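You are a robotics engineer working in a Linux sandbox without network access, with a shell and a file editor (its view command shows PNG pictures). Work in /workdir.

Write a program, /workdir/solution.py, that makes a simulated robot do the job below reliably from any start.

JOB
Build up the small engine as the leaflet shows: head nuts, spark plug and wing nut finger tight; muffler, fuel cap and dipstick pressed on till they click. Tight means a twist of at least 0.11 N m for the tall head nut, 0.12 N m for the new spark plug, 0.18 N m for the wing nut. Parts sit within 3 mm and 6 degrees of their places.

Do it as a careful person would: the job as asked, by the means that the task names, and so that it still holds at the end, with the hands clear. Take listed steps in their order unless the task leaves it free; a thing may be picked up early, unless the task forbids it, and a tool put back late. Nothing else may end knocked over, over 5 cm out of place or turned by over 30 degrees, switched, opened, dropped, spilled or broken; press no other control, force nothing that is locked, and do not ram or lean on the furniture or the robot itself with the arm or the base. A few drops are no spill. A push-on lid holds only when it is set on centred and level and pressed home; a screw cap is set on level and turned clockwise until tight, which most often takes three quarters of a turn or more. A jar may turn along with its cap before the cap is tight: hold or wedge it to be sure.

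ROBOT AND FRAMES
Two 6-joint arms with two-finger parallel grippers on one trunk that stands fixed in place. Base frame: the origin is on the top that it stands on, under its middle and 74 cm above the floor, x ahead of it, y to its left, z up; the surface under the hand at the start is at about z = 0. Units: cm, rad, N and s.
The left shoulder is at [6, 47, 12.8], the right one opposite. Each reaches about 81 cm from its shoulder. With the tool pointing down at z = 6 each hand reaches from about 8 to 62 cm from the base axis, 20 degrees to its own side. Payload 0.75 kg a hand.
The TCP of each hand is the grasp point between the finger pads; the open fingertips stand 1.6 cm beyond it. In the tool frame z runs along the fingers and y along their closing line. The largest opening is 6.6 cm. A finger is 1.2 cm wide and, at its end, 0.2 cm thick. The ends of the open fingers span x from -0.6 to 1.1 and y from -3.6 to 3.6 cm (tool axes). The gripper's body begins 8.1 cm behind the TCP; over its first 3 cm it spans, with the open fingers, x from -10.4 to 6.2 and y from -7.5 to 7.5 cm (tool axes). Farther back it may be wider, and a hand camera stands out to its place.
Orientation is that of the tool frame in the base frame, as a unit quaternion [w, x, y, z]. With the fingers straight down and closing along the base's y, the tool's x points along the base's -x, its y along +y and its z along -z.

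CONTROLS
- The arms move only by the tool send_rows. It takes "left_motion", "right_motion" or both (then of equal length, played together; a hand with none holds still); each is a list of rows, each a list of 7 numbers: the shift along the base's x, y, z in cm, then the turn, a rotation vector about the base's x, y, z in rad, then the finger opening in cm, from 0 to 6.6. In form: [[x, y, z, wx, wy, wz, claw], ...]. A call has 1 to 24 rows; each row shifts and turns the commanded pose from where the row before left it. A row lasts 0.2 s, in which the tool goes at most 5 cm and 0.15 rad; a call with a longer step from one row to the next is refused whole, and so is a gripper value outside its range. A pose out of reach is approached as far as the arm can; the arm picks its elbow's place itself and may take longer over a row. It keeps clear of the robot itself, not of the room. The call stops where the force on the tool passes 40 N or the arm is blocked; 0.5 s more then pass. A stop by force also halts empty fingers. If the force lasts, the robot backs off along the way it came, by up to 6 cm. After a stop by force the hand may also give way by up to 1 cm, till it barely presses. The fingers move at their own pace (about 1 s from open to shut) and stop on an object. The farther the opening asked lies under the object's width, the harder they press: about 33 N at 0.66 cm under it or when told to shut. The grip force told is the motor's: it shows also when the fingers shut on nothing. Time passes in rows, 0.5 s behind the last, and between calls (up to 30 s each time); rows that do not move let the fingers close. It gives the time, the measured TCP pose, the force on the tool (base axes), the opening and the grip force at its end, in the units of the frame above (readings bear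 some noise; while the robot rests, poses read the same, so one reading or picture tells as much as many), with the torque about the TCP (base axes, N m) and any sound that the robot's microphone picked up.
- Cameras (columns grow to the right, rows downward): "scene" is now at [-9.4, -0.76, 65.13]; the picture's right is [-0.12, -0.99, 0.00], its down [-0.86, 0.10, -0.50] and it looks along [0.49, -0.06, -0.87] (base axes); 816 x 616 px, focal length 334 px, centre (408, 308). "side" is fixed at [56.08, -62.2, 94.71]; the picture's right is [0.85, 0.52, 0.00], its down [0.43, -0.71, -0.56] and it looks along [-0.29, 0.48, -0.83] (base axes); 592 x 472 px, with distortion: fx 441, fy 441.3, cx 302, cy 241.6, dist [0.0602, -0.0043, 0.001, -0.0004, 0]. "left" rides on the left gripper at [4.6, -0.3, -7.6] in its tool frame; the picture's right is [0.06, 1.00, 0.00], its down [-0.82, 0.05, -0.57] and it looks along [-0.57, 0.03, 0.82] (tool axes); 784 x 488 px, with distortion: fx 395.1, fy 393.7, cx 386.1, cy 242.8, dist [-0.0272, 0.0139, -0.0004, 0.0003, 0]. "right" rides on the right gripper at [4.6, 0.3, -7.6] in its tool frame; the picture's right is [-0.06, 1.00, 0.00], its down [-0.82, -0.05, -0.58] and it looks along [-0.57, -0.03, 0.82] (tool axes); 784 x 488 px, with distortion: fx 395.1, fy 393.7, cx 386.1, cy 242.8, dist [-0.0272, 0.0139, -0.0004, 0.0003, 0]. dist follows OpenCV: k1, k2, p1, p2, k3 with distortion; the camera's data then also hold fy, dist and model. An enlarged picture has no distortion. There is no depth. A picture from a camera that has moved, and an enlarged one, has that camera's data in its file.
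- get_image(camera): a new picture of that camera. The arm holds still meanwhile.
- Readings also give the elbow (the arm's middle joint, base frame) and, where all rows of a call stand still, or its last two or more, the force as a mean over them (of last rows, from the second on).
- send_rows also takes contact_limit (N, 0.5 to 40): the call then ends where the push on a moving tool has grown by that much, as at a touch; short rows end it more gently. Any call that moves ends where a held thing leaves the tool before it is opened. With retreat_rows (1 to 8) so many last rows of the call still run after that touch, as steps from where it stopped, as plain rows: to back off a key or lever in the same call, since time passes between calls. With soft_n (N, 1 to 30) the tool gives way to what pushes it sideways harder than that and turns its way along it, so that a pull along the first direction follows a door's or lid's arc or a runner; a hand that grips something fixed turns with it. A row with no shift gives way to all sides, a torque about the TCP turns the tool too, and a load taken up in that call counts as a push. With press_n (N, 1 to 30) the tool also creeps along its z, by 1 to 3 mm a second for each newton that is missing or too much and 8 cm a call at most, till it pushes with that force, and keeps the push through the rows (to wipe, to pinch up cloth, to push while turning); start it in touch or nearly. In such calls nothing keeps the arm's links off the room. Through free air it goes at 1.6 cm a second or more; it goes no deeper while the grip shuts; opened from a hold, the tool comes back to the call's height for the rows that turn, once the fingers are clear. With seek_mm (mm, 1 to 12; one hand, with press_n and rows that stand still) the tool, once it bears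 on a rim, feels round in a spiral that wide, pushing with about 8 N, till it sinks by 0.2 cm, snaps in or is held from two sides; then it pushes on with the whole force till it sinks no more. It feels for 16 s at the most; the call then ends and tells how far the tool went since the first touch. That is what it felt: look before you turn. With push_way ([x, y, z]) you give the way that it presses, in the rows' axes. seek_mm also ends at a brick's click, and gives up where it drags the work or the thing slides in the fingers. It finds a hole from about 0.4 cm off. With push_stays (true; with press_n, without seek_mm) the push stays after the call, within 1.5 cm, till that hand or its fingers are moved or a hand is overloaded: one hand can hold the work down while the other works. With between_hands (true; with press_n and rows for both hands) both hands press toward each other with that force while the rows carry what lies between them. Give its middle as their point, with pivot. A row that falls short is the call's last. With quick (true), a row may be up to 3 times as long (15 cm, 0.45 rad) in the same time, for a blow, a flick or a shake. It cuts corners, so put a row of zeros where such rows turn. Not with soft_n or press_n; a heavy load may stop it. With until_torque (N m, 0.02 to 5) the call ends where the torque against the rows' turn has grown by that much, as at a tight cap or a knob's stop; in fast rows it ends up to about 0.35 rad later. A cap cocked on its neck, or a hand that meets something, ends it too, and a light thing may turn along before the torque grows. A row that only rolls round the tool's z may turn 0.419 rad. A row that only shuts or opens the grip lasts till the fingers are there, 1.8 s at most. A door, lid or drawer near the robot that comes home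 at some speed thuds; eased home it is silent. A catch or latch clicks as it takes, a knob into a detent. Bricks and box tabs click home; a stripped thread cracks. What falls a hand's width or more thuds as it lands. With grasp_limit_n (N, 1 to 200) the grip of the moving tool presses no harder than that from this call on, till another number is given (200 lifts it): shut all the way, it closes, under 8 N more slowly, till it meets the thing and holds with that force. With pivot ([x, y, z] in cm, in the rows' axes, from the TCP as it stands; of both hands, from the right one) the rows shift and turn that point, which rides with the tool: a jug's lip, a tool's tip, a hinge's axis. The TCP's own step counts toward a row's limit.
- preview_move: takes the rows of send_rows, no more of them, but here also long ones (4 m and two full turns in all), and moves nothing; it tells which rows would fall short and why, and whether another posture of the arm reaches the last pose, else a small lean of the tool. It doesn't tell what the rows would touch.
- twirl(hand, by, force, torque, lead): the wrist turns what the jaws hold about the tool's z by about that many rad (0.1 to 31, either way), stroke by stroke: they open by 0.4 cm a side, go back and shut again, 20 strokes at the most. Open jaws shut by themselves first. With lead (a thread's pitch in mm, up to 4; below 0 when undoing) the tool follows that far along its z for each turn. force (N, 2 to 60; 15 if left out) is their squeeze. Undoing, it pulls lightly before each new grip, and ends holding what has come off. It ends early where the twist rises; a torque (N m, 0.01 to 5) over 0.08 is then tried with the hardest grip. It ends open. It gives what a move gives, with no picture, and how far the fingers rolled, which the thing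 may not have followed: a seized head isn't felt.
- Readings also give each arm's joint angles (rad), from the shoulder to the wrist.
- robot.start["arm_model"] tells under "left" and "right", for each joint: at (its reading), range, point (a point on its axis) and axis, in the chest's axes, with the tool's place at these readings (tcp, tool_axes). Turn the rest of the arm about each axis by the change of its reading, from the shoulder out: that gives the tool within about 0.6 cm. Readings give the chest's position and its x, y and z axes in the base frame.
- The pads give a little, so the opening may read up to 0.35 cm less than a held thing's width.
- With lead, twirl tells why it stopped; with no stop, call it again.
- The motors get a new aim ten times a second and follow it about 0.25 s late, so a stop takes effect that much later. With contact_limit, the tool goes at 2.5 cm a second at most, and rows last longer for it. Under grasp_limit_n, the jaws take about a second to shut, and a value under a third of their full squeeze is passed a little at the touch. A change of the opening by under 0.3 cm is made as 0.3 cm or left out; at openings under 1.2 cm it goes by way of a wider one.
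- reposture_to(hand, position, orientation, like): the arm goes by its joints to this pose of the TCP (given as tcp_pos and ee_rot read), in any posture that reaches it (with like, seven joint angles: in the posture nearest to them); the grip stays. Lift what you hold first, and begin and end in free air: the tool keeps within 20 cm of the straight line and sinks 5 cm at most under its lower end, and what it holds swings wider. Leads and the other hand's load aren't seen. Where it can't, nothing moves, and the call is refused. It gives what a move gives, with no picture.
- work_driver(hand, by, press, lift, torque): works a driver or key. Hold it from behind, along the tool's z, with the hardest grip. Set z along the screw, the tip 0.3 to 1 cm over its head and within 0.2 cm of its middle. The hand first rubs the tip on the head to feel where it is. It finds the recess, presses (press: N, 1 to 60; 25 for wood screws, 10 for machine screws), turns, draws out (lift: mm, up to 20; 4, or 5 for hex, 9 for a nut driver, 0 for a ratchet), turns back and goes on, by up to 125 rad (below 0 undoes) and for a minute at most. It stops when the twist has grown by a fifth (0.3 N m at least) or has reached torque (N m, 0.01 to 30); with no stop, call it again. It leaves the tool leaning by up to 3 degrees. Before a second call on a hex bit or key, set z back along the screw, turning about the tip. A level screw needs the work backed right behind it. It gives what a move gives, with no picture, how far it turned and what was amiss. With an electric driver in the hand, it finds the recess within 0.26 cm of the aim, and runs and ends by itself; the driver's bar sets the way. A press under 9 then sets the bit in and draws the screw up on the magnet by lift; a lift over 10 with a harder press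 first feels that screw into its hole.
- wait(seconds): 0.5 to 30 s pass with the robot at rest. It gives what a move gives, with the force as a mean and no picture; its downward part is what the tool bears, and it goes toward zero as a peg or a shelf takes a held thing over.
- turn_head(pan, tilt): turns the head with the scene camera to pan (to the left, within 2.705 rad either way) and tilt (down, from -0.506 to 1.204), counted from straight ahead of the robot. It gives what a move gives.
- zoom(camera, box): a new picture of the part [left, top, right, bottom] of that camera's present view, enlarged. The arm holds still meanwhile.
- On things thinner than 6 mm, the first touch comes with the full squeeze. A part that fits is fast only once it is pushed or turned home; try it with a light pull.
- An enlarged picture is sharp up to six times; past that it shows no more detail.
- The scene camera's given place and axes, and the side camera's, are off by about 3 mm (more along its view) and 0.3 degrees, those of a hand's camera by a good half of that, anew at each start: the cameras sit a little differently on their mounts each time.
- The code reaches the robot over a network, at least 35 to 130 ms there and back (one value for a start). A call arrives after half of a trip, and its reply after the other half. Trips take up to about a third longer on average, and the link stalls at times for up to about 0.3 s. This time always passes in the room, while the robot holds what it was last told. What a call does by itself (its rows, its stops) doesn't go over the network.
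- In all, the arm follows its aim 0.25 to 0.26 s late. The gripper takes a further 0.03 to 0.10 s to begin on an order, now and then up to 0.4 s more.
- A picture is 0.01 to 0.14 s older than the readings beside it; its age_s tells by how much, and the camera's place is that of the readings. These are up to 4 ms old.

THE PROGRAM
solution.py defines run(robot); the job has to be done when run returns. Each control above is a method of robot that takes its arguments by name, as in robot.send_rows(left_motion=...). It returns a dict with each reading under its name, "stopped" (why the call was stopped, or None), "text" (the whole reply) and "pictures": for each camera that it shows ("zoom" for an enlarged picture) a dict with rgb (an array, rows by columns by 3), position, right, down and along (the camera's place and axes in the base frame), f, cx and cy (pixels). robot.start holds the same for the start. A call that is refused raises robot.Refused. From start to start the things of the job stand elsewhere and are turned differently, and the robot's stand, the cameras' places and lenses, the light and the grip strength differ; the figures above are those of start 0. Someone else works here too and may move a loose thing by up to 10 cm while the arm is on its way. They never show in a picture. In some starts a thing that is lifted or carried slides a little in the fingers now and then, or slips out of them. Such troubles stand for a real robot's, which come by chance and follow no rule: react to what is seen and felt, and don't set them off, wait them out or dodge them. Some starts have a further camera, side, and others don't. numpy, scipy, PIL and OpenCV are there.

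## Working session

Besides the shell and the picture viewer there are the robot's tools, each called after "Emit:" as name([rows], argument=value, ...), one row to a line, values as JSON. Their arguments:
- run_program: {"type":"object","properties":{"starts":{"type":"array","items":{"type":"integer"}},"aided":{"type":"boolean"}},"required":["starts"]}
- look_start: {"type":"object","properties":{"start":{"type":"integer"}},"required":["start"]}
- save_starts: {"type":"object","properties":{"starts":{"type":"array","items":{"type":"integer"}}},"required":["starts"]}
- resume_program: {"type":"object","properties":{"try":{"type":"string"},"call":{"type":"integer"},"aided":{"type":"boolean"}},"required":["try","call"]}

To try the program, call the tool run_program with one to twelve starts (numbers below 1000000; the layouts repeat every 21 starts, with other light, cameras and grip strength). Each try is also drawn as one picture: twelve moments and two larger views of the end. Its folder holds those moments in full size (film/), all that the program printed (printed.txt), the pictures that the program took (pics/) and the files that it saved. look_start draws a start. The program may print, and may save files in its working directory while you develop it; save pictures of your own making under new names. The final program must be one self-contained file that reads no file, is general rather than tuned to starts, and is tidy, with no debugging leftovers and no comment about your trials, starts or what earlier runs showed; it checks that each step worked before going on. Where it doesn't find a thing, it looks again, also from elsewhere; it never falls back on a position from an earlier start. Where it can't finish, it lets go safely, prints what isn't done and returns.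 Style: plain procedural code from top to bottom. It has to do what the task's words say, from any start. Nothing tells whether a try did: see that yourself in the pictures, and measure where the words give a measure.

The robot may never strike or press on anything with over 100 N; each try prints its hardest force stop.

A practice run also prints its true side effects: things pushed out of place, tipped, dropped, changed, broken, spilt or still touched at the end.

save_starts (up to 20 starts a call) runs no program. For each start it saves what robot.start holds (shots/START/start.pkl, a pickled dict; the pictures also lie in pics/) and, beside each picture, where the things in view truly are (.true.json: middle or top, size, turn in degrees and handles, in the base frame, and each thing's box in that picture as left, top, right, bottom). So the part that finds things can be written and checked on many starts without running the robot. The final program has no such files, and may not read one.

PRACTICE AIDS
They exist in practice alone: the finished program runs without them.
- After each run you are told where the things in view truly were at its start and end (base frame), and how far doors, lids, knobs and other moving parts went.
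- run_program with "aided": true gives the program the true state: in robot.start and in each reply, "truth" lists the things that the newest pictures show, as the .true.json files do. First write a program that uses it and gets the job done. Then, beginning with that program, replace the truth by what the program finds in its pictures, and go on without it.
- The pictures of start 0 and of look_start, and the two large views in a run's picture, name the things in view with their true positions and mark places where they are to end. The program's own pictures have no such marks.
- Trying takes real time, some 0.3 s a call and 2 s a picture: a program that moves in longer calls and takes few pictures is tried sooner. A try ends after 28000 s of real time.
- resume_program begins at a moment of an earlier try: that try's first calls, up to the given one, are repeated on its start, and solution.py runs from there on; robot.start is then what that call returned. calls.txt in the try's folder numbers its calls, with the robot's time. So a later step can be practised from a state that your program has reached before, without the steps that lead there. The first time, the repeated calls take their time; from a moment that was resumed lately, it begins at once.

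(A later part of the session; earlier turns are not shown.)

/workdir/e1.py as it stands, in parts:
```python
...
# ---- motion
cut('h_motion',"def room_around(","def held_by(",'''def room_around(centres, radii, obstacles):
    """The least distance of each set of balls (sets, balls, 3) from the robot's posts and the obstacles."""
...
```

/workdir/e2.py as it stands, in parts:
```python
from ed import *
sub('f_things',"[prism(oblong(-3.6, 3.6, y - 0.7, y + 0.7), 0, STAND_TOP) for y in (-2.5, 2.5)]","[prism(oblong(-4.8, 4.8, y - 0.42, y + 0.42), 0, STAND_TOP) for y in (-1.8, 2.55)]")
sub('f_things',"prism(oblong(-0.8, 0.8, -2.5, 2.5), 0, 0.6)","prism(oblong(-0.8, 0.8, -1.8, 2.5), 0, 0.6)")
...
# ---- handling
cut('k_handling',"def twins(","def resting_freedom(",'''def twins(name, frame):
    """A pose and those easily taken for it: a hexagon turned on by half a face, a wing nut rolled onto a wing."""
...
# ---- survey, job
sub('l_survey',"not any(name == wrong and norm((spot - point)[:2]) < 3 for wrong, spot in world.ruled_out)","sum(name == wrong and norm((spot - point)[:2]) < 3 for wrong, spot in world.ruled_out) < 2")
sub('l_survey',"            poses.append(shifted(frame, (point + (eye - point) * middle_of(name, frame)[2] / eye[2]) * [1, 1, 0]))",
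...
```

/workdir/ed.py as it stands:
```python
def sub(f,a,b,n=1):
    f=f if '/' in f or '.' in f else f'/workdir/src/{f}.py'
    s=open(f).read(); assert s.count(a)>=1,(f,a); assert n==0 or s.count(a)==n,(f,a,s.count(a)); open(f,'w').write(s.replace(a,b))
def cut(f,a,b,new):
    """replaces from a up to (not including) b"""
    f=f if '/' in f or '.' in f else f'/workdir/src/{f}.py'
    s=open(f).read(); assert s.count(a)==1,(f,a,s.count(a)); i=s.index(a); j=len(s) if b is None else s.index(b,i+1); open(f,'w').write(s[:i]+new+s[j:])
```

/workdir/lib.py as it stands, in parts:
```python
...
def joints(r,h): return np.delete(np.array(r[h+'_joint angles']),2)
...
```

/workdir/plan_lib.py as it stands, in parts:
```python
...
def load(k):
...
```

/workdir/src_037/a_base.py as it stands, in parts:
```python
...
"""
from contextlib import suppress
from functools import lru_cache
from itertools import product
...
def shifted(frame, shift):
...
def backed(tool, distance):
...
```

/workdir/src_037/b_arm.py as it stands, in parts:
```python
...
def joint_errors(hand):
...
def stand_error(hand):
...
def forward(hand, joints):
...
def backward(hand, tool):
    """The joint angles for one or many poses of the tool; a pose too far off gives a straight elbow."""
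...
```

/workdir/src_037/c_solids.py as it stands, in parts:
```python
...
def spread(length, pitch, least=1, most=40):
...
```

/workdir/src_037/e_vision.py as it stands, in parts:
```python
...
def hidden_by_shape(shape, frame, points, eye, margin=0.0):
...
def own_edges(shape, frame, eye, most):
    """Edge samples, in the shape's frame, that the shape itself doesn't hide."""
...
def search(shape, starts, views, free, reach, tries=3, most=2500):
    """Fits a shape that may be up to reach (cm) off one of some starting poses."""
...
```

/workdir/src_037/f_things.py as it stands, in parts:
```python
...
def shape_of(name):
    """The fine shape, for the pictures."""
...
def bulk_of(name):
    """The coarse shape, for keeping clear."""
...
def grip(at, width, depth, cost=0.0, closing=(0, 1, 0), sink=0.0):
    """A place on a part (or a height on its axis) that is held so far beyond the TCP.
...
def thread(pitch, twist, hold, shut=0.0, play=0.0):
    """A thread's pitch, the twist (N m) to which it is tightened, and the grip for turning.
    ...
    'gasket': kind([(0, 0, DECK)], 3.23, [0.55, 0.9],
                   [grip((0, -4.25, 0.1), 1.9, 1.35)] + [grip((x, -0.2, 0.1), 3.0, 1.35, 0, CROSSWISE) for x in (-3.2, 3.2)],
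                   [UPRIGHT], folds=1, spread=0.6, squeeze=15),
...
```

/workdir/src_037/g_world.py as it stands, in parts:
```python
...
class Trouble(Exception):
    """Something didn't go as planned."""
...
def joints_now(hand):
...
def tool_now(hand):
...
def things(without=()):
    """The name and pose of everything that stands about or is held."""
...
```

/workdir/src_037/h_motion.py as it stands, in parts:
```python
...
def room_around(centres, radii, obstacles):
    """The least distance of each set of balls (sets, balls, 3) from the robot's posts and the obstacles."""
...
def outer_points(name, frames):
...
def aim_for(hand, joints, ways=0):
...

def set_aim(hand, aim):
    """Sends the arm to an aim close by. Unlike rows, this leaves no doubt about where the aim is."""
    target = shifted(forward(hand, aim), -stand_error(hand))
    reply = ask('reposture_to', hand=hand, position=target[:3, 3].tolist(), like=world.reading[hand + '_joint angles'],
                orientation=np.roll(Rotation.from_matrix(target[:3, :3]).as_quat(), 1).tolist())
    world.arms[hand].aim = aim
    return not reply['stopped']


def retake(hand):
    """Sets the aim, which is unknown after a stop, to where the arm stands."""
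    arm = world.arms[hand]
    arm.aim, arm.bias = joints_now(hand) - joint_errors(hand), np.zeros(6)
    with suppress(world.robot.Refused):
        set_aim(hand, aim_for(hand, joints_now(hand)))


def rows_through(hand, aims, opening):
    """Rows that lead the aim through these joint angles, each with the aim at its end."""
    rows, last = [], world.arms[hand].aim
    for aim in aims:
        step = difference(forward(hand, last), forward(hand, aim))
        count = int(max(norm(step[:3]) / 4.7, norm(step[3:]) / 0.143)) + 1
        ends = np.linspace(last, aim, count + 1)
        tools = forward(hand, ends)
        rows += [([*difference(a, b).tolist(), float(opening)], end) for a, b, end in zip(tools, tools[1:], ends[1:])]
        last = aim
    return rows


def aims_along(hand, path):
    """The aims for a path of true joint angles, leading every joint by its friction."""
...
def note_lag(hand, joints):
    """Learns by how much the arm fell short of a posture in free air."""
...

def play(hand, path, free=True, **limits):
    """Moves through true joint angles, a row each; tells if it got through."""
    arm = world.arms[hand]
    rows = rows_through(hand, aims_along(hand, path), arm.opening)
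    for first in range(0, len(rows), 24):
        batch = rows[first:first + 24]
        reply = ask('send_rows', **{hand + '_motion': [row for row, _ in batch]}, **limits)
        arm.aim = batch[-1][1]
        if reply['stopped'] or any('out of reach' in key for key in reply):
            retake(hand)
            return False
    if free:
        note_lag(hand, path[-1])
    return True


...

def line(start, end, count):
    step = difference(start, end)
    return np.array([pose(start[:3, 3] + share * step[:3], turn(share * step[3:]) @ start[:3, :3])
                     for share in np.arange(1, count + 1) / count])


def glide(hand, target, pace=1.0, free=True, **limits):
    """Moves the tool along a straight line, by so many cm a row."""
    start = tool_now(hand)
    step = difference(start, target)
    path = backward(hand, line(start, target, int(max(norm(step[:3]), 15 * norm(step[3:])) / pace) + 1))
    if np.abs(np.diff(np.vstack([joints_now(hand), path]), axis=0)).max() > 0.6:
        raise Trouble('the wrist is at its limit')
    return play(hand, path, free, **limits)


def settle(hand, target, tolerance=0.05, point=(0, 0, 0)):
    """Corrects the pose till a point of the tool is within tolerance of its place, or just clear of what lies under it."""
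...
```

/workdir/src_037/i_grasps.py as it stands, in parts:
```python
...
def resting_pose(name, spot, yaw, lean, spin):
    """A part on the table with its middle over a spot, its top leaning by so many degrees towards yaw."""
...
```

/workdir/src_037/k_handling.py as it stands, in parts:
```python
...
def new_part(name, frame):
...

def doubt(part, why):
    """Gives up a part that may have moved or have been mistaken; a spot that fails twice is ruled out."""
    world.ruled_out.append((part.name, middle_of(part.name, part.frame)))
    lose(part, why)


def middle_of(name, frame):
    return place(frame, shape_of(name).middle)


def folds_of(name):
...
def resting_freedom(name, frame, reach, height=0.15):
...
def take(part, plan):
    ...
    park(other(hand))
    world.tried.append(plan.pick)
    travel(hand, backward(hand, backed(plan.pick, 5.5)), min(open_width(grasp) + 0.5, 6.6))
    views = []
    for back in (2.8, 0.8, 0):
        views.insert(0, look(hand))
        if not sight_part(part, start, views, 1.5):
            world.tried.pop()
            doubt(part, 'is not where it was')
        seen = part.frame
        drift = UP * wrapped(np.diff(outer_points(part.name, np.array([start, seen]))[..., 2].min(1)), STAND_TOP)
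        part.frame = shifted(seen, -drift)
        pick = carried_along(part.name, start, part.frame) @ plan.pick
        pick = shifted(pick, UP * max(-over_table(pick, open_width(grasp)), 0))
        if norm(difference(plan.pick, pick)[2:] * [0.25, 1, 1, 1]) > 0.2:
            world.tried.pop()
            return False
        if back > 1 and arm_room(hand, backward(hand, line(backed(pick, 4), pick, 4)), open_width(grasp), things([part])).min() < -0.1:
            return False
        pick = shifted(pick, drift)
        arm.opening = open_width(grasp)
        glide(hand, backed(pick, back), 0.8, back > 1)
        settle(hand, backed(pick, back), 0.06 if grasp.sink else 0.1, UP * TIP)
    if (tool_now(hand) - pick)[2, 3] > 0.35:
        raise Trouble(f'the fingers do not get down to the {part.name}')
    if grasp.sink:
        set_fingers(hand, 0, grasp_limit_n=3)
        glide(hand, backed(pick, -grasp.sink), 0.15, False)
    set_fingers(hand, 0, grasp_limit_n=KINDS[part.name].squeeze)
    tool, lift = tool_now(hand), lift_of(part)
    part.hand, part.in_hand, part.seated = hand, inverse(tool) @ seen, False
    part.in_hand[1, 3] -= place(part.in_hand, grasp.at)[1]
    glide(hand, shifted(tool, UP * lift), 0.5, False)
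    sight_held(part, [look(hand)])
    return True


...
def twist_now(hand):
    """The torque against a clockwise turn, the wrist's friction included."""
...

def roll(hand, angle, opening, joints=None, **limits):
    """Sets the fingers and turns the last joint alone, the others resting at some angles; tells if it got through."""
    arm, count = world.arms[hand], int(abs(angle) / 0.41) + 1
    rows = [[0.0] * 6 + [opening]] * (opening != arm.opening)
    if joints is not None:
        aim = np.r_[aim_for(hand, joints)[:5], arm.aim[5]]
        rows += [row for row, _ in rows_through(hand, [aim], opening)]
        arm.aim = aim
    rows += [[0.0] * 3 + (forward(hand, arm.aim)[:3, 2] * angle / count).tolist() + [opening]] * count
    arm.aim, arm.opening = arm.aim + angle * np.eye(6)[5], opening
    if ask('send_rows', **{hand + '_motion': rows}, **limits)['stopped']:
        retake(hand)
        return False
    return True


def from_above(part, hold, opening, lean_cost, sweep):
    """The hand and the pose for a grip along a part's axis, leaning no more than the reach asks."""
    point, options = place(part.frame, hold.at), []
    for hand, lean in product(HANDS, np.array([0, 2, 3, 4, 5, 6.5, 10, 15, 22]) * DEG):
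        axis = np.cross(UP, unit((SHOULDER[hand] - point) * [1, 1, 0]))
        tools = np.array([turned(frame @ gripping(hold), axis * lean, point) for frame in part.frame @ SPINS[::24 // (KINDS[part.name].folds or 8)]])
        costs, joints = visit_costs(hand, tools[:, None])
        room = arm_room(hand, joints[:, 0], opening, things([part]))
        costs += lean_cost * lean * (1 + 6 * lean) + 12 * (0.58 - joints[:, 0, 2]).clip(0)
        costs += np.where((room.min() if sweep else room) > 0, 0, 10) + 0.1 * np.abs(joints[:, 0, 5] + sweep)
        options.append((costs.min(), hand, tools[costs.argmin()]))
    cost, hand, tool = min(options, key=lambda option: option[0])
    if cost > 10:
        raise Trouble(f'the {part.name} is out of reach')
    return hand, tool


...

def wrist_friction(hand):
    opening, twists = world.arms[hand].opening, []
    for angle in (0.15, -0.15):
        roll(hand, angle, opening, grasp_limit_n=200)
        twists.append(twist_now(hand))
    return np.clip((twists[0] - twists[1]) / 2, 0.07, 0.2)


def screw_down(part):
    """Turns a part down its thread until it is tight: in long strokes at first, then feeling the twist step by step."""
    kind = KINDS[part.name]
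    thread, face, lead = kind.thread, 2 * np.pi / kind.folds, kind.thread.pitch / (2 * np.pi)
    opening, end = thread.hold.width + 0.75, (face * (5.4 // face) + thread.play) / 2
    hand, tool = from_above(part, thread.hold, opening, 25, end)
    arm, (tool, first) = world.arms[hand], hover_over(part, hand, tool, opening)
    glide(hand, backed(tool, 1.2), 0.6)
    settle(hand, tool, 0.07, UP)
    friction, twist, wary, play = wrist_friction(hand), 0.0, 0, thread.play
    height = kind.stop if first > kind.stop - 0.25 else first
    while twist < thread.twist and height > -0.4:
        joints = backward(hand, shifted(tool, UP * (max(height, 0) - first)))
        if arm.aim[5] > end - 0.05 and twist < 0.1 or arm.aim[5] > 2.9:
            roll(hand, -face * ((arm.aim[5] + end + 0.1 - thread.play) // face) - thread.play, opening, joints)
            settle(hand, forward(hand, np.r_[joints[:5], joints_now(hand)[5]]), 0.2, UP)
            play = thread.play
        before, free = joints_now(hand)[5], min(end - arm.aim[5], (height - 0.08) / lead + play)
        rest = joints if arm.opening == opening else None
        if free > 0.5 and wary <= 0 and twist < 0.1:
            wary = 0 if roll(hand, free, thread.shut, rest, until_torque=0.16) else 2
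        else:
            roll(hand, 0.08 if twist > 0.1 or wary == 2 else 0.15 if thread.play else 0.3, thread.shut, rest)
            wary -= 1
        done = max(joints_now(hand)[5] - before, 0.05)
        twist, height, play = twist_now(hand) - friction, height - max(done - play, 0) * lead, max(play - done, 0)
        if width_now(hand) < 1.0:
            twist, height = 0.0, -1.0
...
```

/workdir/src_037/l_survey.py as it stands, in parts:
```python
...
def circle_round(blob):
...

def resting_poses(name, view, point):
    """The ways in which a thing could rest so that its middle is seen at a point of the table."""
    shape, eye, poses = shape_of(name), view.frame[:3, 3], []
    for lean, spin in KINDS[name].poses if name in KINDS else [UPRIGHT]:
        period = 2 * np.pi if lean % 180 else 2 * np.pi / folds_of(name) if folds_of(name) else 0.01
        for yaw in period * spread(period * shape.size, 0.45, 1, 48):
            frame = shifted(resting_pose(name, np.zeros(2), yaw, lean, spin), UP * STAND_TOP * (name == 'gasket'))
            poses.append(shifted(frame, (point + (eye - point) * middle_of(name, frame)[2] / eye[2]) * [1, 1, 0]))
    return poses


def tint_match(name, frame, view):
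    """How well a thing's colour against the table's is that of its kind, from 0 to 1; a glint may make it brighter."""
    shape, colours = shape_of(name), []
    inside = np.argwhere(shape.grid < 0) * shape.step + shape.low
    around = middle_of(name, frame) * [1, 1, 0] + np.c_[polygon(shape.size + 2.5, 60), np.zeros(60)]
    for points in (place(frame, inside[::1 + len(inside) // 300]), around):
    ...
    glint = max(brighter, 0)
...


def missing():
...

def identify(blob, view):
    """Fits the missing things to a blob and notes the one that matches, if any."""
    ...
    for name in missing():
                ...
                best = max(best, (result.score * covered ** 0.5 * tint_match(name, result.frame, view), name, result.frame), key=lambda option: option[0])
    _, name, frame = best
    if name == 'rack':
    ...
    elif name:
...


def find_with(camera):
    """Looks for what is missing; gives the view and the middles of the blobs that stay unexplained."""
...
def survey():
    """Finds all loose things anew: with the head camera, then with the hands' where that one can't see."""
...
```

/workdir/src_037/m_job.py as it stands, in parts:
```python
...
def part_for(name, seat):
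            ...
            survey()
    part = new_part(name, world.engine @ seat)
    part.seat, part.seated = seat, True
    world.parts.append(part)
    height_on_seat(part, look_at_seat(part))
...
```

```bash
cd /workdir; sed -n 68,132p src/g_world.py; cat src/i_grasps.py src/j_start.py
```

```text
            normal[np.ix_(used, used)] += trust * sighting.rates @ sighting.rates.T
            pull[used] -= trust * sighting.rates @ misfit
        world.errors = world.errors + np.linalg.solve(normal, pull)
    world.engine = engine_pose(world.errors)


def things(without=()):
    """The name and pose of everything that stands about or is held."""
    found = [('engine', world.engine), *world.furniture.items()]
    for part in world.parts:
        if part.frame is not None and not any(part is left_out for left_out in without):
            found.append((part.name, tool_now(part.hand) @ part.in_hand if part.hand else part.frame))
    return found


def lens_view(camera, frame):
    """What a camera would show from a pose, without the picture."""
    return SimpleNamespace(**{**vars(world.lenses[camera]), 'frame': frame, 'hulls': [], 'things': []})


def hide_behind_robot(view, camera, postures):
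    """Tells a view what of the robot stands in its way; of a camera's own arm, only the fingers do."""
    pieces = [(corners, 0.3) for corners in POST_CORNERS[1:]]
    for hand, joints in postures.items():
        elbow, wrist, tool = arm_links(hand, joints)
        corners = [place(tool, piece) for piece in hand_pieces(width_now(hand))]
        corners += [link_corners(elbow, wrist, 3.2), link_corners(SHOULDER[hand], elbow, 4.5)]
        pieces += [(piece, 0.12) for piece in corners[:6]] + [(piece, 0.3) for piece in corners[6:] if hand != camera]
    view.hulls = [hull_planes(corners, margin) for corners, margin in pieces if shows_in(view, corners)]
    return view


def look(camera, at=None, half=12.0):
    """A new view, enlarged round a point if one is given."""
    if at is None:
        picture = ask('get_image', camera=camera)['pictures'][camera]
    else:
        whole = lens_view(camera, tool_now(camera) @ world.arms[camera].mount if camera in HANDS else world.lenses[camera].frame)
        size = whole.size / np.clip(whole.size[1] / (2 * half * pixels_per_cm(whole, at)), 1.2, 6)
        corner = np.clip(project(whole, at) - size / 2, 0, whole.size - size)
        picture = ask('zoom', camera=camera, box=[int(v) for v in (*corner, *(corner + size))])['pictures']['zoom']
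    view = make_view(picture)
    view.camera, view.read = camera, view.frame
    view.frame = camera_pose(camera, view.read, world.errors)
    return hide_behind_robot(view, camera, {hand: joints_now(hand) for hand in HANDS})


def hide_behind(views, without=(), engine=True):
    """Tells the views which things may stand in the way of the one sought."""
    for view in views:
        view.things = [(bulk_of(name), frame) for name, frame in things(without)[not engine:]
                       if shows_in(view, box_corners(shape_of(name), frame))]
    return views


def fit_engine(view, reach):
    """The engine as a view shows it, if it does; it may be so far from where it is thought to be."""
    hide_behind([view], engine=False)
    free = freedom(place(world.engine, UP * DECK), [0.6 * reach] * 3, [reach * (0.025 if view.camera in HANDS else 0.008)] * 3)
    starts = [turned(world.engine, view.frame[:3, 2] * angle, free.pivot) for angle in np.arange(-int(reach / 2), int(reach / 2) + 1) * 0.04]
    result = search(shape_of('engine'), starts, [view], free, reach) if reach > 0.5 else \
        fit(shape_of('engine'), world.engine, [view], free, [0.3, 0.2, 0.15, 0.1, 0.07, 0.05])
    return result if result.score > 0.38 and result.count > 120 else None




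# ---------------------------------------------------------------- choosing grasps

SPINS = pose(rotation=spins(2, np.arange(24) * 15 * DEG))
LEANS = np.arange(-180, 180, 7.5) * DEG
TOO_TIGHT = 1.5


def gripping(hold, lean=0.0, flip=0):
    """The tool's pose in the part's frame for a grip, leaning from the part's axis."""
    square = turn(np.cross((0, 1, 0), hold.closing) * 90 * DEG)
    return backed(pose(hold.at, square @ about_z(np.pi * flip) @ about_y(np.pi - lean)), hold.depth)


@lru_cache(None)
def grasps_of(name):
    """The ways to hold a part, each with the tool's pose in the part's frame."""
    grasps, edges = [], shape_of(name).creases[:, :3]
    edges = edges[distance_to(shape_of(name), edges) < shape_of(name).step]
    for hold in KINDS[name].grips:
        hulls = [hull_planes(piece, 0) for piece in hand_pieces(hold.width)]
        endwise = hold.closing is UP
        leans = LEANS[::12] if endwise and KINDS[name].folds != 2 else LEANS
        for lean, flip in product(leans, range(1 + (endwise or hold.at[:2].any()))):
            tool = gripping(hold, lean, flip)
            points = place(inverse(tool), edges)
            if all((points @ planes[:, :3].T + planes[:, 3]).max(1).min() > -0.13 for planes in hulls):
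                grasps.append(SimpleNamespace(**vars(hold), tool=tool))
    return grasps


def alike(name, frame, any_spin=False):
    """The poses of a part that come to the same thing."""
    folds = KINDS[name].folds
    return frame @ SPINS[::24 if folds == 1 else 12 if folds == 2 and not any_spin else 1]


def posture_cost(joints):
    """Grows where the arm is stretched, folded, twisted or near a limit."""
    q = np.moveaxis(joints, -1, 0)
    cost = 8 * (0.8 - q[2]).clip(0) ** 2 + 4 * (q[2] - 2.6).clip(0) ** 2 + 3 * (0.7 - q[4]).clip(0) ** 2 + \
        0.12 * q[3] ** 2 + 0.03 * q[5] ** 2 + 10 * (np.abs(q[5]) - 2.7).clip(0) ** 2
    return np.where(in_range(joints), cost, np.inf)


def visit_costs(hand, tools):
    """The cost of the postures for each series of poses (series, poses, 4, 4), and those postures."""
    joints = backward(hand, tools)
    smooth = np.abs(np.diff(joints, axis=1)).max((1, 2), initial=0) < 1.0
    from_base = norm(place(tools, [(0, 3.2, -4), (0, -3.2, -4)]) - SHOULDER[hand] * [1, 1, 0], axis=-1).min(-1)
    return np.where(smooth, (posture_cost(joints) + 0.8 * (16.5 - from_base).clip(0)).max(1), np.inf), joints


def room_cost(hand, costs, joints, openings, obstacles):
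    """What the tight places add to some costs; from TOO_TIGHT on, the hand would touch something."""
    added, possible = np.full(len(costs), np.inf), np.isfinite(costs)
    if possible.any():
        rooms = [arm_room(hand, joints[possible].reshape(-1, 6), opening, obstacles) for opening in openings]
        room = np.reshape(rooms, (len(openings), possible.sum(), -1)).min((0, 2))
        added[possible] = 0.3 / (room.clip(0) + 0.15) - 10 * room.clip(max=0)
    return added


def with_room(hand, options, openings, obstacles):
    added = room_cost(hand, options.costs, options.joints, openings, obstacles)
    return np.where(added < TOO_TIGHT, options.costs + added, np.inf)


def open_width(grasp):
    return min(grasp.width + (0.4 if grasp.sink else 0.9), 6.6)


def goals_on_engine(name, seat):
    """The poses at which a part may be let go over its seat, with their costs and the height of the way down."""
    kind = KINDS[name]
    frames = [alike(name, shifted(world.engine @ seat, UP * height), True) for height in kind.let_go]
    heights = np.repeat(kind.let_go, len(frames[0]))
    return SimpleNamespace(frames=np.vstack(frames), costs=np.abs(heights - heights[0]), rises=kind.entry + 1.5 - heights, heights=heights,
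                           dearest=DEAR)


def lift_of(part):
    """How far a part has to go straight up to come free."""
    foot = part.frame[:3, 3]
    if part.seated:
        return 1.5 + max(part.seat[2, 3] + KINDS[part.name].entry - foot[2], 0)
    if 'rack' in world.furniture and distance_to(bulk_of('rack'), place(inverse(world.furniture['rack']), foot + UP * 0.5)) < 0:
        return 1.2 + RACK_TOP - foot[2]
    return 1.1 if part.frame[2, 3] < STAND_TOP - 0.4 or tilt(part.frame) > 0.5 else 1.5


def pick_frames(part):
    """The frames of a part that a grasp may be applied to; of a roundish one that lies, the first is rolled level."""
    x, y, z = part.frame[2, :3]
    level = wrapped(np.arctan2(-x, y), np.pi) * (abs(z) < 0.8 and KINDS[part.name].folds != 2)
    return alike(part.name, part.frame @ pose(rotation=about_z(level)))


def pick_options(part, hand, hold, tools):
    """Rates some poses of the tool for a pick; each is first raised as far as the table asks."""
    index = np.nonzero((tools[:, 2, 2] < -0.4) & (np.abs(tools[:, 2, 1]) < 0.45))[0]
    rises = (-over_table(tools[index], open_width(hold))).clip(0)
    tools = shifted(tools[index], rises[:, None] * UP)
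    costs, joints = visit_costs(hand, np.stack([backed(tools, 5.5), backed(tools, 2), tools, shifted(tools, UP * lift_of(part))], 1))
    costs += hold.cost + 1.5 * (tools[:, 2, 2] + 1) + 6 * tools[:, 2, 1] ** 2
    costs += np.where(hold.depth - rises * tools[:, 2, 2] < TIP - 0.08, 1.5 * rises, np.inf)
    for tried in world.tried:
        unlike = norm(tools[:, :3, 2] - tried[:3, 2], axis=1) + norm(np.cross(tools[:, :3, 1], tried[:3, 1]), axis=1)
        costs += 0.8 * (unlike < 0.3) * (norm(tools[:, :3, 3] - tried[:3, 3], axis=1) < 3)
    return SimpleNamespace(tools=tools, costs=costs, joints=joints, index=index)


def put_options(goals, hand, grip, opening):
    tools = goals.frames @ grip
    index = np.nonzero((tools[:, 2, 2] < 0.15) & (np.abs(tools[:, 2, 1]) < 0.5))[0]
    tools, rises = tools[index], goals.rises[index, None] * UP
    costs, joints = visit_costs(hand, np.stack([shifted(tools, rises), shifted(tools, rises / 2), tools, backed(tools, 2.5)], 1))
    costs += goals.costs[index] + 1.5 * (tools[:, 2, 2] + 1) + np.where(over_table(tools, opening) > -0.3, 0, np.inf)
    return SimpleNamespace(tools=tools, costs=costs, joints=joints, index=index)


def odd_grasps(part):
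    """Grasps a little askew that get at a part in a tight place, found by trial and error."""
    random, obstacles, frames, grasps = np.random.default_rng(len(world.tried)), things([part]), pick_frames(part), []
    for hand, hold in product(HANDS, KINDS[part.name].grips):
        square = np.array([grasp.tool for grasp in grasps_of(part.name) if grasp.at is hold.at])
        spin, choice = np.mgrid[:len(frames), :len(square)].reshape(2, -1)
        askew, best = np.zeros((len(spin), 3)), []
        for scatter in (0.8, 0.5, 0.3, 0.15):
            askew = (askew + random.normal(0, scatter, askew.shape)).clip(-1, 1)
            bent = pose(UP * hold.depth, Rotation.from_rotvec(askew * [0.2, 0.1, 0.4]).as_matrix())
            tools = square[choice] @ backed(bent, hold.depth)
            picks = pick_options(part, hand, hold, frames[spin] @ tools)
            costs = picks.costs + room_cost(hand, picks.costs, picks.joints, [open_width(hold)], obstacles)
            order = np.argsort(costs + 0.4 * askew[picks.index, 2] ** 2)[:min(12, np.isfinite(costs).sum())]
            best = picks.index[order].repeat(10)
            if not len(best):
                break
            spin, choice, askew = spin[best], choice[best], askew[best]
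        grasps += [SimpleNamespace(**{**vars(hold), 'cost': hold.cost + 0.8 * bend ** 2}, tool=tools[k])
                   for k, bend in zip(best[:30:10], askew[:30:10, 2])]
    return grasps


def plan_move(part, goals, more_grasps=()):
    """The best grasp to take a part from where it is to one of some goals."""
    obstacles, frames, options = things([part]), pick_frames(part), []
    for hand, grasp in product(HANDS, [*grasps_of(part.name), *more_grasps]):
        picks = pick_options(part, hand, grasp, frames @ grasp.tool)
        if np.isfinite(picks.costs).any() and grasp.cost < goals.dearest:
            puts = put_options(goals, hand, grasp.tool, open_width(grasp))
            options.append((picks.costs.min() + puts.costs.min(initial=np.inf), hand, grasp, picks, puts))
    best = SimpleNamespace(cost=np.inf)
    for bound, hand, grasp, picks, puts in sorted(options, key=lambda option: option[0]):
        if bound + 0.3 >= best.cost:
            break
        pick_costs = with_room(hand, picks, [open_width(grasp)], obstacles)
        if pick_costs.min() + puts.costs.min() < best.cost:
            put_costs = with_room(hand, puts, [grasp.width, min(grasp.width + KINDS[part.name].spread, 6.6)], obstacles)
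            while pick_costs.min() + put_costs.min() < best.cost and not clears_base(hand, picks.joints[pick_costs.argmin()], open_width(grasp)):
                pick_costs[pick_costs.argmin()] = np.inf
            if pick_costs.min() + put_costs.min() < best.cost:
                best = SimpleNamespace(cost=pick_costs.min() + put_costs.min(), hand=hand, grasp=grasp,
                                       pick=picks.tools[pick_costs.argmin()], put=puts.tools[put_costs.argmin()],
                                       goal=puts.index[put_costs.argmin()])
    return best


def resting_pose(name, spot, yaw, lean, spin):
    """A part on the table with its middle over a spot, its top leaning by so many degrees towards yaw."""
    shape, rotation = shape_of(name), about_z(yaw) @ about_y(lean * DEG) @ about_z((90 + spin) * DEG)
    low = (shape.creases[:, :3] @ rotation[2]).min()
    return pose((*(spot - (rotation @ shape.middle)[:2]), -low), rotation)


def free_spots(part):
    """For each arm a roomy spot in easy reach, and one between the arms."""
    spots = np.mgrid[10:46:1.5, -48:48.1:1.5].reshape(2, -1).T
    around = np.vstack([polygon(radius, 12) for radius in (0.1, 2.5, 5)])
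    balls = np.dstack([spots[:, None] + around, np.ones((len(spots), len(around)))])
    obstacles = things([part])
    room = np.minimum(room_around(balls, 0.0, obstacles), room_around(balls + UP * 8, 0.0, obstacles))
    reach = np.array([norm(spots - SHOULDER[hand][:2], axis=1) for hand in HANDS])
    merits = [room.clip(max=3) - 0.01 * (reach[k] - 38) ** 2 - 0.03 * norm(spots - part.frame[:2, 3], axis=1) for k in (0, 1)]
    return [spots[merit.argmax()] for merit in merits + [room.clip(max=3) - 0.01 * (reach.max(0) - 38) ** 2]]


def goals_on_table(part, goals):
    """Poses on the table from which the part could well be taken to its goals."""
    frames, costs = [], []
    for spot in free_spots(part):
        yaw = heading(SHOULDER[HANDS[int(spot[1] < 0)]][:2] - spot)
        for lean, spin in KINDS[part.name].rests:
            for swing in [0] if lean == 0 and KINDS[part.name].folds != 1 else [0, -50, 50] if lean else range(0, 360, 60):
                frame = resting_pose(part.name, spot, yaw + swing * DEG, lean, spin)
                if room_around(outer_points(part.name, frame[None]), 0.0, things([part]))[0] > 1:
                    stand_in = SimpleNamespace(**{**vars(part), 'frame': frame})
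                    real, part.frame = part.frame, None
                    cost = plan_move(stand_in, goals).cost
                    part.frame = real
                    frames += list(alike(part.name, shifted(frame, UP * 0.1), lean == 0))
                    costs += [cost] * (len(frames) - len(costs))
    return SimpleNamespace(frames=np.reshape(frames, (-1, 4, 4)), costs=np.array(costs), rises=np.full(len(costs), 3.0),
                           dearest=np.inf)


# ---------------------------------------------------------------- getting to know the engine and the arms

def begin(robot):
    world.robot, world.reading, world.clicked = robot, robot.start, False
    world.errors, world.sightings = np.zeros(len(ERROR_SPREADS)), []
    world.furniture, world.parts, world.ruled_out, world.tried = {}, [], [], []
    world.lenses = {hand: make_view(robot.start['pictures'][hand]) for hand in HANDS}
    world.arms = {hand: SimpleNamespace(aim=None, bias=np.zeros(6), opening=6.6, mount=inverse(read_tool(hand)) @ world.lenses[hand].frame)
                  for hand in HANDS}
    world.engine = pose((30, 0, 0))
    for hand in HANDS:
        retake(hand)


def find_engine():
    for hand in HANDS:
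        park(hand)
    for pan in (0.0, 0.25, -0.25):
        ask('turn_head', pan=pan, tilt=0.98)
        view = world.lenses['scene'] = look('scene')
        starts = [pose((32, 40 * pan, 0), about_z(yaw)) for yaw in np.arange(-24, 25, 8) * DEG]
        result = search(shape_of('engine'), starts, [view], freedom((32, 40 * pan, 10), [6, 6, 0.2], [0.003, 0.003, 0.1]), 14, 5, 1200)
        if result.score > 0.4:
            world.errors[:4] = *result.frame[:2, 3], 0, heading(result.frame[:3, 0])
            world.engine = engine_pose(world.errors)
            if sight_engine(look('scene', place(world.engine, UP * 12), 15), 1.0) is not None:
                return
    raise Trouble('the engine is not to be seen')


def viewing_pose(hand, point, distance, swing, lean, roll):
    """The tool's pose that shows a point above the fingertips; swing and roll count from the arm's own side."""
    side = heading(point - SHOULDER[hand])
    rotation = about_z(side + swing) @ about_y(np.pi - lean) @ about_z(roll)
    return pose(point, rotation) @ pose((1.5 + 0.12 * distance, 0, -distance))


def calibrate_arm(hand):
    """Looks at the engine from several sides, which shows how far the arm's readings are off."""
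    park(other(hand))
    side, sighted = 1 if hand == 'left' else -1, 0
    for distance, swing, lean, roll in ((14, 0, 30, 0), (11, 45, 35, -20), (9, 0, 12, 75), (9, -40, 45, 20), (9, 0, 15, -70),
                                        (12, 20, 55, 0), (16, -20, 25, 30)):
        joints = backward(hand, viewing_pose(hand, place(world.engine, UP * DECK), distance, *np.array([swing * side, lean, roll * side]) * DEG))
        if sighted < 5 and in_range(joints):
            travel(hand, joints)
            sighted += sight_engine(look(hand), (6, 3, 1.5, 1, 0.8)[sighted]) is not None
    if sighted < 3:
        raise Trouble(f'the {hand} hand does not see the engine')
    park(hand, watching=True)
    sight_engine(look(hand, place(world.engine, UP * DECK), 12), 1.5)
```

```bash
cd /workdir; cat solution.py; ls runs | tail -5; for d in runs/038*; do tail -40 $d/log.txt | cut -c1-200; done; cat t_creep.py t_first.py
```

```text
import sys; sys.path.insert(0,'/workdir')
exec(open('/workdir/dev.py').read())
def job(robot):
    begin(Logged(robot)); world.engine=pose((32,2,0))
    park('right'); park('left')
    for spot in ((49,24,12),(25,30,12)):
        T=viewing_pose('left',np.array(spot,float),1,0,0.1,0); travel('left',backward('left',T),4.0)
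        for dz in (-1.0,0.2,0.2,-0.2,-0.3,0.3):
            T=shifted(T,UP*dz); j=backward('left',T); z0=tool_now('left')[2,3]
            set_aim('left',aims_along('left',[j])[0]); out=[tool_now('left')[2,3]-T[2,3]]
            for k in range(3): ask('wait',seconds=.5); out.append(tool_now('left')[2,3]-T[2,3])
            set_fingers('left',2.0); out.append(tool_now('left')[2,3]-T[2,3]); set_fingers('left',4.0); out.append(tool_now('left')[2,3]-T[2,3])
            note_lag('left',j); print(dz,round(z0-T[2,3],2),np.round(out,2))
def run(robot):
    guarded(lambda: job(robot))
037_start13
037_start14
037_start15
037_start16
038_start14
[78|98s] real 73 cpu 1
import glob,pickle,sys,numpy as np
np.set_printoptions(precision=2,suppress=True,linewidth=170)
out=[]
for f in sorted(sum((glob.glob(f'runs/{r}_start*/log.pkl') for r in sys.argv[1:]),[])):
    L=pickle.load(open(f,'rb'))
    for i,(n,name,k,r) in enumerate(L[:-1]):
        m=[a for a in k if 'motion' in a]
        if name=='send_rows' and 'grasp_limit_n' in k and len(k[m[0]])==2 and k[m[0]][0]==[0]*7 and L[i-1][1] in('reposture_to','send_rows') and L[i-1][3][m[0][:-7]+'_gripper_width']>1.2:
            h=m[0][:-7]; P=[np.array([l for l in L[:i+1-j] if h+'_tcp_pos' in l[3]][-1][3][h+'_tcp_pos']) for j in (2,1,0)]
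            out.append((P[2][2]-P[1][2],np.hypot(*(P[2]-P[1])[:2]),P[1][2]-P[0][2],L[i-1][1]=='reposture_to',L[i-1][3]['time_s']-L[i-2][3].get('time_s',0),r[h+'_joint angles'][3],r[h+'_gripper_width']))
o=np.array(out); print(len(o)); print(np.percentile(o[:,0],[1,5,25,50,75,95,99])); print(o[np.argsort(o[:,0])[-14:]]); print(o[np.argsort(o[:,0])[:6]])
for nm,s in (('rows',o[:,3]==0),('rep up',(o[:,3]==1)&(o[:,2]>.1)),('rep down',(o[:,3]==1)&(o[:,2]<-.1)),('rep small',(o[:,3]==1)&(abs(o[:,2])<=.1))): print(nm,s.sum(),np.percentile(o[s,0],[0,10,50,90,100]))
import glob,pickle,sys,numpy as np
out=[]
for f in sorted(sum((glob.glob(f'runs/{r}_start*/log.pkl') for r in sys.argv[1:]),[])):
    L=pickle.load(open(f,'rb'))
    for i,(n,name,k,r) in enumerate(L[:-1]):
        if name=='send_rows' and k.get('grasp_limit_n')==200 and L[i-1][2].get('grasp_limit_n')==200 and L[i+1][1]=='send_rows':
            h=[a for a in k if 'motion' in a][0][:-7]; a=np.array(r[h+'_tcp_pos']); b=np.array(L[i+1][3][h+'_tcp_pos']); c=np.array(L[i+2][3][h+'_tcp_pos'])
            out.append((round(b[2]-a[2],2),round(float(np.hypot(*(b-a)[:2])),2),r[h+'_joint angles'][3],f[5:-8],n,L[i+1][3][h+'_gripper_width']))
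out.sort(); print(len(out)); print([o[0] for o in out]); print(*out[-8:],sep='\n'); print(sorted(o[1] for o in out)[-10:])
```

```bash
cd /workdir; cat runs/038_start14/printed.txt | head -20; python3 t_creep.py 036 037; python3 t_first.py 036 037
```

```text
-1.0 0.73 [ 0.12  0.06  0.04  0.02  0.01 -0.  ]
0.2 -0.2 [-0.03  0.03  0.07  0.13  0.14  0.15]
0.2 -0.05 [0.07 0.09 0.1  0.1  0.02 0.05]
-0.2 0.25 [0.1  0.1  0.1  0.11 0.06 0.01]
-0.3 0.31 [0.06 0.03 0.01 0.02 0.03 0.04]
0.3 -0.26 [0.03 0.03 0.03 0.04 0.04 0.05]
-1.0 1.02 [-0.03 -0.06 -0.07 -0.07 -0.08 -0.1 ]
0.2 -0.3 [0.05 0.08 0.09 0.11 0.12 0.13]
0.2 -0.07 [-0.    0.04  0.06  0.08  0.11  0.12]
-0.2 0.32 [ 0.07  0.05  0.03  0.02 -0.03 -0.02]
-0.3 0.28 [ 0.11  0.09  0.05  0.04  0.01 -0.02]
0.3 -0.32 [-0.05 -0.    0.02  0.04  0.08  0.09]
303
[-0.23 -0.15 -0.04 -0.01  0.02  0.12  0.26]
[[ 0.15  0.2  -0.05  1.    0.8   2.49  0.46]
 [ 0.17  0.1   0.04  1.    0.9   1.66  3.33]
 [ 0.19  0.09  0.11  1.    0.8   2.3   0.46]
 [ 0.19  0.19  0.06  1.    0.8   1.99  2.67]
 [ 0.19  0.02 -0.04  1.    0.8   0.52  5.59]
 [ 0.2   0.07  0.1   1.    0.8   1.41  2.66]
 [ 0.2   0.14  0.32  1.    0.8   1.17  3.36]
 [ 0.2   0.07  0.14  1.    0.8   0.93  1.42]
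 [ 0.22  0.07  0.1   1.    0.8   0.83  4.93]
 [ 0.24  0.08  0.21  1.    0.8   1.07  4.01]
 [ 0.26  0.15  0.21  1.    0.8   1.4   1.4 ]
 [ 0.27  0.19  0.14  1.    0.8   1.52  4.9 ]
 [ 0.3   0.24  0.19  1.    0.9   1.09  0.  ]
 [ 0.36  0.23  0.23  1.    0.8   0.84  1.07]]
[[  -0.39    0.38    0.      1.      0.9     2.34    4.97]
 [  -0.34    0.18   -0.01    1.      0.7     2.26    4.96]
 [  -0.27    0.13   -0.54    1.      0.8     0.94    1.08]
 [  -0.23    0.16   -0.72    0.   1044.6     1.91    1.97]
 [  -0.22    0.09   -0.88    0.    340.6     1.96    2.62]
 [  -0.19    0.09    0.      1.      0.7     2.37    4.96]]
rows 107 [-0.23 -0.12 -0.04  0.02  0.12]
rep up 31 [-0.02  0.03  0.07  0.26  0.36]
rep down 36 [-0.27 -0.1  -0.02  0.01  0.05]
rep small 129 [-0.39 -0.06  0.    0.08  0.19]
82
[np.float64(-0.22), np.float64(-0.15), np.float64(-0.14), np.float64(-0.14), np.float64(-0.12), np.float64(-0.11), np.float64(-0.11), np.float64(-0.11), np.float64(-0.11), np.float64(-0.1), np.float64(-0.1), np.float64(-0.09), np.float64(-0.09), np.float64(-0.09), np.float64(-0.08), np.float64(-0.08), np.float64(-0.08), np.float64(-0.08), np.float64(-0.08), np.float64(-0.08), np.float64(-0.08), np.float64(-0.07), np.float64(-0.07), np.float64(-0.07), np.float64(-0.07), np.float64(-0.07), np.float64(-0.07), np.float64(-0.07), np.float64(-0.07), np.float64(-0.07), np.float64(-0.07), np.float64(-0.07), np.float64(-0.07), np.float64(-0.06), np.float64(-0.06), np.float64(-0.06), np.float64(-0.06), np.float64(-0.06), np.float64(-0.06), np.float64(-0.06), np.float64(-0.06), np.float64(-0.06), np.float64(-0.06), np.float64(-0.06), np.float64(-0.06), np.float64(-0.06), np.float64(-0.05), np.float64(-0.05), np.float64(-0.05), np.float64(-0.05), np.float64(-0.05), np.float64(-0.05), np.float64(-0.04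), np.float64(-0.04), np.float64(-0.04), np.float64(-0.04), np.float64(-0.03), np.float64(-0.02), np.float64(-0.02), np.float64(-0.02), np.float64(-0.02), np.float64(-0.01), np.float64(-0.01), np.float64(-0.01), np.float64(0.0), np.float64(0.0), np.float64(0.01), np.float64(0.01), np.float64(0.01), np.float64(0.02), np.float64(0.02), np.float64(0.02), np.float64(0.02), np.float64(0.03), np.float64(0.05), np.float64(0.07), np.float64(0.08), np.float64(0.1), np.float64(0.1), np.float64(0.14), np.float64(0.16), np.float64(0.37)]
(np.float64(0.05), 0.04, 1.379, '036_start1', 1055, 1.7)
(np.float64(0.07), 0.31, 1.168, '037_start16', 1126, 1.74)
(np.float64(0.08), 0.37, 1.037, '036_start6', 597, 1.43)
(np.float64(0.1), 0.06, 1.309, '036_start6', 966, 1.63)
(np.float64(0.1), 0.26, 0.517, '037_start15', 674, 1.41)
(np.float64(0.14), 0.08, 1.169, '036_start7', 1042, 1.7)
(np.float64(0.16), 0.16, 1.192, '036_start3', 995, 1.68)
(np.float64(0.37), 0.12, 0.74, '037_start16', 743, 1.4)
[0.27, 0.27, 0.3, 0.3, 0.31, 0.31, 0.33, 0.34, 0.37, 0.38]
```

```bash
cd /workdir; cat > /tmp/e.py <<'F'
from ed import *
# 4
cut('h_motion','def set_aim(hand, aim):','def rows_through','''def set_aim(hand, aim):
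    """Sends the arm to an aim close by. Going by the joints leaves no doubt about where the aim is; rows serve otherwise."""
    arm, target = world.arms[hand], shifted(forward(hand, aim), -stand_error(hand))
    try:
        reply = ask('reposture_to', hand=hand, position=target[:3, 3].tolist(), like=world.reading[hand + '_joint angles'],
                    orientation=np.roll(Rotation.from_matrix(target[:3, :3]).as_quat(), 1).tolist())
    except world.robot.Refused:
        reply = ask('send_rows', **{hand + '_motion': [row for row, _ in rows_through(hand, [aim], arm.opening)]})
    arm.aim = aim
    return not reply['stopped']


def retake(hand):
    """Sets the aim, which is unknown after a stop, to where the arm stands."""
    arm = world.arms[hand]
    arm.aim, arm.bias = joints_now(hand) - joint_errors(hand), np.zeros(6)
    set_aim(hand, aim_for(hand, joints_now(hand)))


''')
sub('a_base','from contextlib import suppress\n','')
# 2
cut('h_motion','def play(hand','def line(','''def send(hand, rows, **limits):
    """Plays rows, each given with the aim at its end; tells if it got through."""
    for first in range(0, len(rows), 24):
        batch = rows[first:first + 24]
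        reply = ask('send_rows', **{hand + '_motion': [row for row, _ in batch]}, **limits)
        world.arms[hand].aim = batch[-1][1]
        if reply['stopped'] or any('out of reach' in key for key in reply):
            retake(hand)
            return False
    return True


def play(hand, path, free=True):
    """Moves through true joint angles, a row each; tells if it got through."""
    done = send(hand, rows_through(hand, aims_along(hand, path), world.arms[hand].opening))
    if done and free:
        note_lag(hand, path[-1])
    return done


def sunk(hand, depth):
    return backward(hand, shifted(tool_now(hand), -UP * depth))


def set_fingers(hand, opening, **limits):
    """Sets the fingers. The aim first gives up its lead, or the arm would creep on meanwhile."""
    arm, rest = world.arms[hand], aim_for(hand, sunk(hand, 0.08))
    rows = rows_through(hand, [rest], arm.opening)
    arm.opening = float(np.clip(opening, 0, 6.6))
    send(hand, rows + [([0.0] * 6 + [arm.opening], rest)] * 2, **limits)


''')
sub('h_motion','def glide(hand, target, pace=1.0, free=True, **limits):','def glide(hand, target, pace=1.0, free=True):')
sub('h_motion','return play(hand, path, free, **limits)','return play(hand, path, free)')
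cut('k_handling','def roll(hand','def from_above','''def roll(hand, angle, opening, joints=None, **limits):
    """Sets the fingers and turns the last joint alone, the others resting at some angles; tells if it got through."""
    arm, count = world.arms[hand], int(abs(angle) / 0.41) + 1
    aim = arm.aim if joints is None else np.r_[aim_for(hand, joints)[:5], arm.aim[5]]
    rows = rows_through(hand, [aim], arm.opening) * (joints is not None) + [([0.0] * 6 + [opening], aim)] * (opening != arm.opening)
    row = [0.0] * 3 + (forward(hand, aim)[:3, 2] * angle / count).tolist() + [opening]
    arm.opening = opening
    return send(hand, rows + [(row, aim + angle * np.eye(6)[5])] * count, **limits)


''')
cut('k_handling','def wrist_friction','def screw_down','''def wrist_friction(hand):
    opening, rest, twists = world.arms[hand].opening, sunk(hand, 0.15), []
    for angle in (0.15, -0.15):
        roll(hand, angle, opening, rest, grasp_limit_n=200)
        twists.append(twist_now(hand))
    return np.clip((twists[0] - twists[1]) / 2, 0.07, 0.2)


''')
sub('k_handling','''        joints = backward(hand, shifted(tool, UP * (max(height, 0) - first)))
        if arm.aim[5] > end - 0.05 and twist < 0.1 or arm.aim[5] > 2.9:
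            roll(hand, -face * ((arm.aim[5] + end + 0.1 - thread.play) // face) - thread.play, opening, joints)
            settle(hand, forward(hand, np.r_[joints[:5], joints_now(hand)[5]]), 0.2, UP)
            play = thread.play
''','''        rest = None
        if arm.aim[5] > end - 0.05 and twist < 0.1 or arm.aim[5] > 2.9:
            rest, play = backward(hand, shifted(tool, UP * (max(height, 0) - first))), thread.play
            roll(hand, -face * ((arm.aim[5] + end + 0.1 - play) // face) - play, opening, rest)
            settle(hand, forward(hand, np.r_[rest[:5], joints_now(hand)[5]]), 0.2, UP)
''')
sub('k_handling','        rest = joints if arm.opening == opening else None\n','')
sub('f_things','[grip((0, -4.25, 0.1), 1.9, 1.35)] + [grip((x, -0.2, 0.1), 3.0, 1.35, 0, CROSSWISE)','[grip((0, -4.25, 0.1), 1.9, 1.2)] + [grip((x, -0.2, 0.1), 3.0, 1.2, 0, CROSSWISE)')
# 3
sub('k_handling','''    if (tool_now(hand) - pick)[2, 3] > 0.35:
        raise Trouble(f'the fingers do not get down to the {part.name}')
    if grasp.sink:
        set_fingers(hand, 0, grasp_limit_n=3)
        glide(hand, backed(pick, -grasp.sink), 0.15, False)
''','''    if grasp.sink:
        pick = backed(pick, -grasp.sink)
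        set_fingers(hand, 0, grasp_limit_n=3)
        glide(hand, pick, 0.15, False)
    if (tool_now(hand) - pick)[2, 3] > 0.35 + grasp.sink / 3:
        raise Trouble(f'the fingers do not get down to the {part.name}')
''')
# 1
cut('k_handling','def doubt(part','def middle_of','''def doubt(part, why, hand=None):
    """Gives up a part that may have moved or have been mistaken, unless a hand finds it anew; a spot that fails twice is ruled out."""
    world.parts = [kept for kept in world.parts if kept is not part]
    if hand:
        find_with(hand)
    if part.name in missing():
        world.ruled_out.append((part.name, middle_of(part.name, part.frame)))
    raise Trouble(f'the {part.name} {why}')


''')
sub('k_handling',"doubt(part, 'is not where it was')","doubt(part, 'is not where it was', hand)")
cut('l_survey','def resting_poses','def tint_match','''def resting_poses(name, lean, spin, view, point):
    """The poses in which a thing could rest with some tilt so that its middle is seen at a point of the table."""
    eye, poses = view.frame[:3, 3], []
    period = 2 * np.pi if lean % 180 else 2 * np.pi / folds_of(name) if folds_of(name) else 0.01
    for yaw in period * spread(period * shape_of(name).size, 0.45, 1, 48):
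        frame = shifted(resting_pose(name, np.zeros(2), yaw, lean, spin), UP * STAND_TOP * (name == 'gasket'))
        poses.append(shifted(frame, (point + (eye - point) * middle_of(name, frame)[2] / eye[2]) * [1, 1, 0]))
    return poses


''')
cut('l_survey','def identify','    _, name, frame = best','''def stands_apart(name, frame):
    nearest = min(norm(middle_of(name, frame) - middle_of(*thing)) for thing in things())
    return nearest > 1 and room_around(outer_points(name, frame[None]), 0.0, things())[0] > -0.2


def identify(blob, view):
    """Fits the missing things to a blob and notes the one that matches, if any."""
    (point, radius), eye, best = circle_round(blob), view.frame[:3, 3], (0.35, None, None)
    for name in missing():
        shape, failures = shape_of(name), sum(name == wrong and norm((spot - point)[:2]) < 3 for wrong, spot in world.ruled_out)
        if not 0.3 < shape.size / radius < 2.2 or failures > 1:
            continue
        for lean, spin in KINDS[name].poses if name in KINDS else [UPRIGHT]:
            starts, reach = resting_poses(name, lean, spin, view, point), max(abs(radius - shape.size), 1.0) + max(0.25 * shape.size, 0.3)
            result = search(shape, starts, [view], resting_freedom(name, starts[-1], reach, 0.04), reach, 3, 500)
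            if result.score > 0.42 and result.count > 0.6 * len(own_edges(shape, result.frame, eye, 500)) and stands_apart(name, result.frame):
                covered = hidden_by_shape(bulk_of(name), result.frame, blob, eye, 0.3).mean()
                best = max(best, (result.score * covered ** 0.5 * tint_match(name, result.frame, view), name, result.frame), key=lambda option: option[0])
''')
sub('m_job','''    part = new_part(name, world.engine @ seat)
    part.seat, part.seated = seat, True
''','''    part, world.ruled_out = new_part(name, world.engine @ seat), []
    part.seat, part.seated = seat, True
''')
F
python3 /tmp/e.py && grep -n "glide(.*limit\|play(.*limit" src/*; cat dev.py | head -40; python3 - <<'F'
import pickle
d=pickle.load(open('/workdir/runs/024_start1/survey.pkl','rb')) if 0 else None
F
ls runs | grep 024
```

```text
import glob, pickle, json, time, sys
def load_src(g, upto='z'):
    for f in sorted(glob.glob('/workdir/src/*.py')):
        if f.split('/')[-1][0]<=upto: exec(compile(open(f).read(),f,'exec'),g)
load_src(globals())
np.set_printoptions(precision=2,suppress=True,linewidth=170)
from montage import montage
from cam import loadcam, loadrun
def draw(view,items,scale=1,crop=None,gain=1.0,label=None):
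    """items: (shape,frame[,colour]); crop: (point, half size cm)"""
    im=cv2.convertScaleAbs(view.rgb[:,:,::-1],alpha=gain); o=np.zeros(2)
    if crop is not None:
        c=project(view,np.array(crop[0],float)); r=crop[1]*pixels_per_cm(view,np.array(crop[0],float)); scale=crop[2]/(2*r); o=c-r
        im=cv2.warpAffine(im,np.c_[np.eye(2)*scale,-o*scale],(crop[2],crop[2]),flags=cv2.INTER_CUBIC)
    else: im=cv2.warpAffine(im,np.c_[np.eye(2)*scale,[0,0]],tuple((view.size*scale).astype(int)),flags=cv2.INTER_CUBIC)
    for it in items:
        e=visible_edges(it[0],it[1],view)
        for u in (project(view,place(it[1],e[:,:3]))-o)*scale: cv2.circle(im,(int(u[0]*16),int(u[1]*16)),14,it[2] if len(it)>2 else (0,255,0),-1,cv2.LINE_AA,4)
    if label: cv2.putText(im,label,(4,18),0,0.55,(255,255,0),2)
    return im
exec(open('/workdir/devtruth.py').read())
exec(open('/workdir/harness.py').read())
024_start0
024_start1
024_start2
024_start3
024_start4
024_start5
024_start6
024_start7
024_start8
024_start9
```

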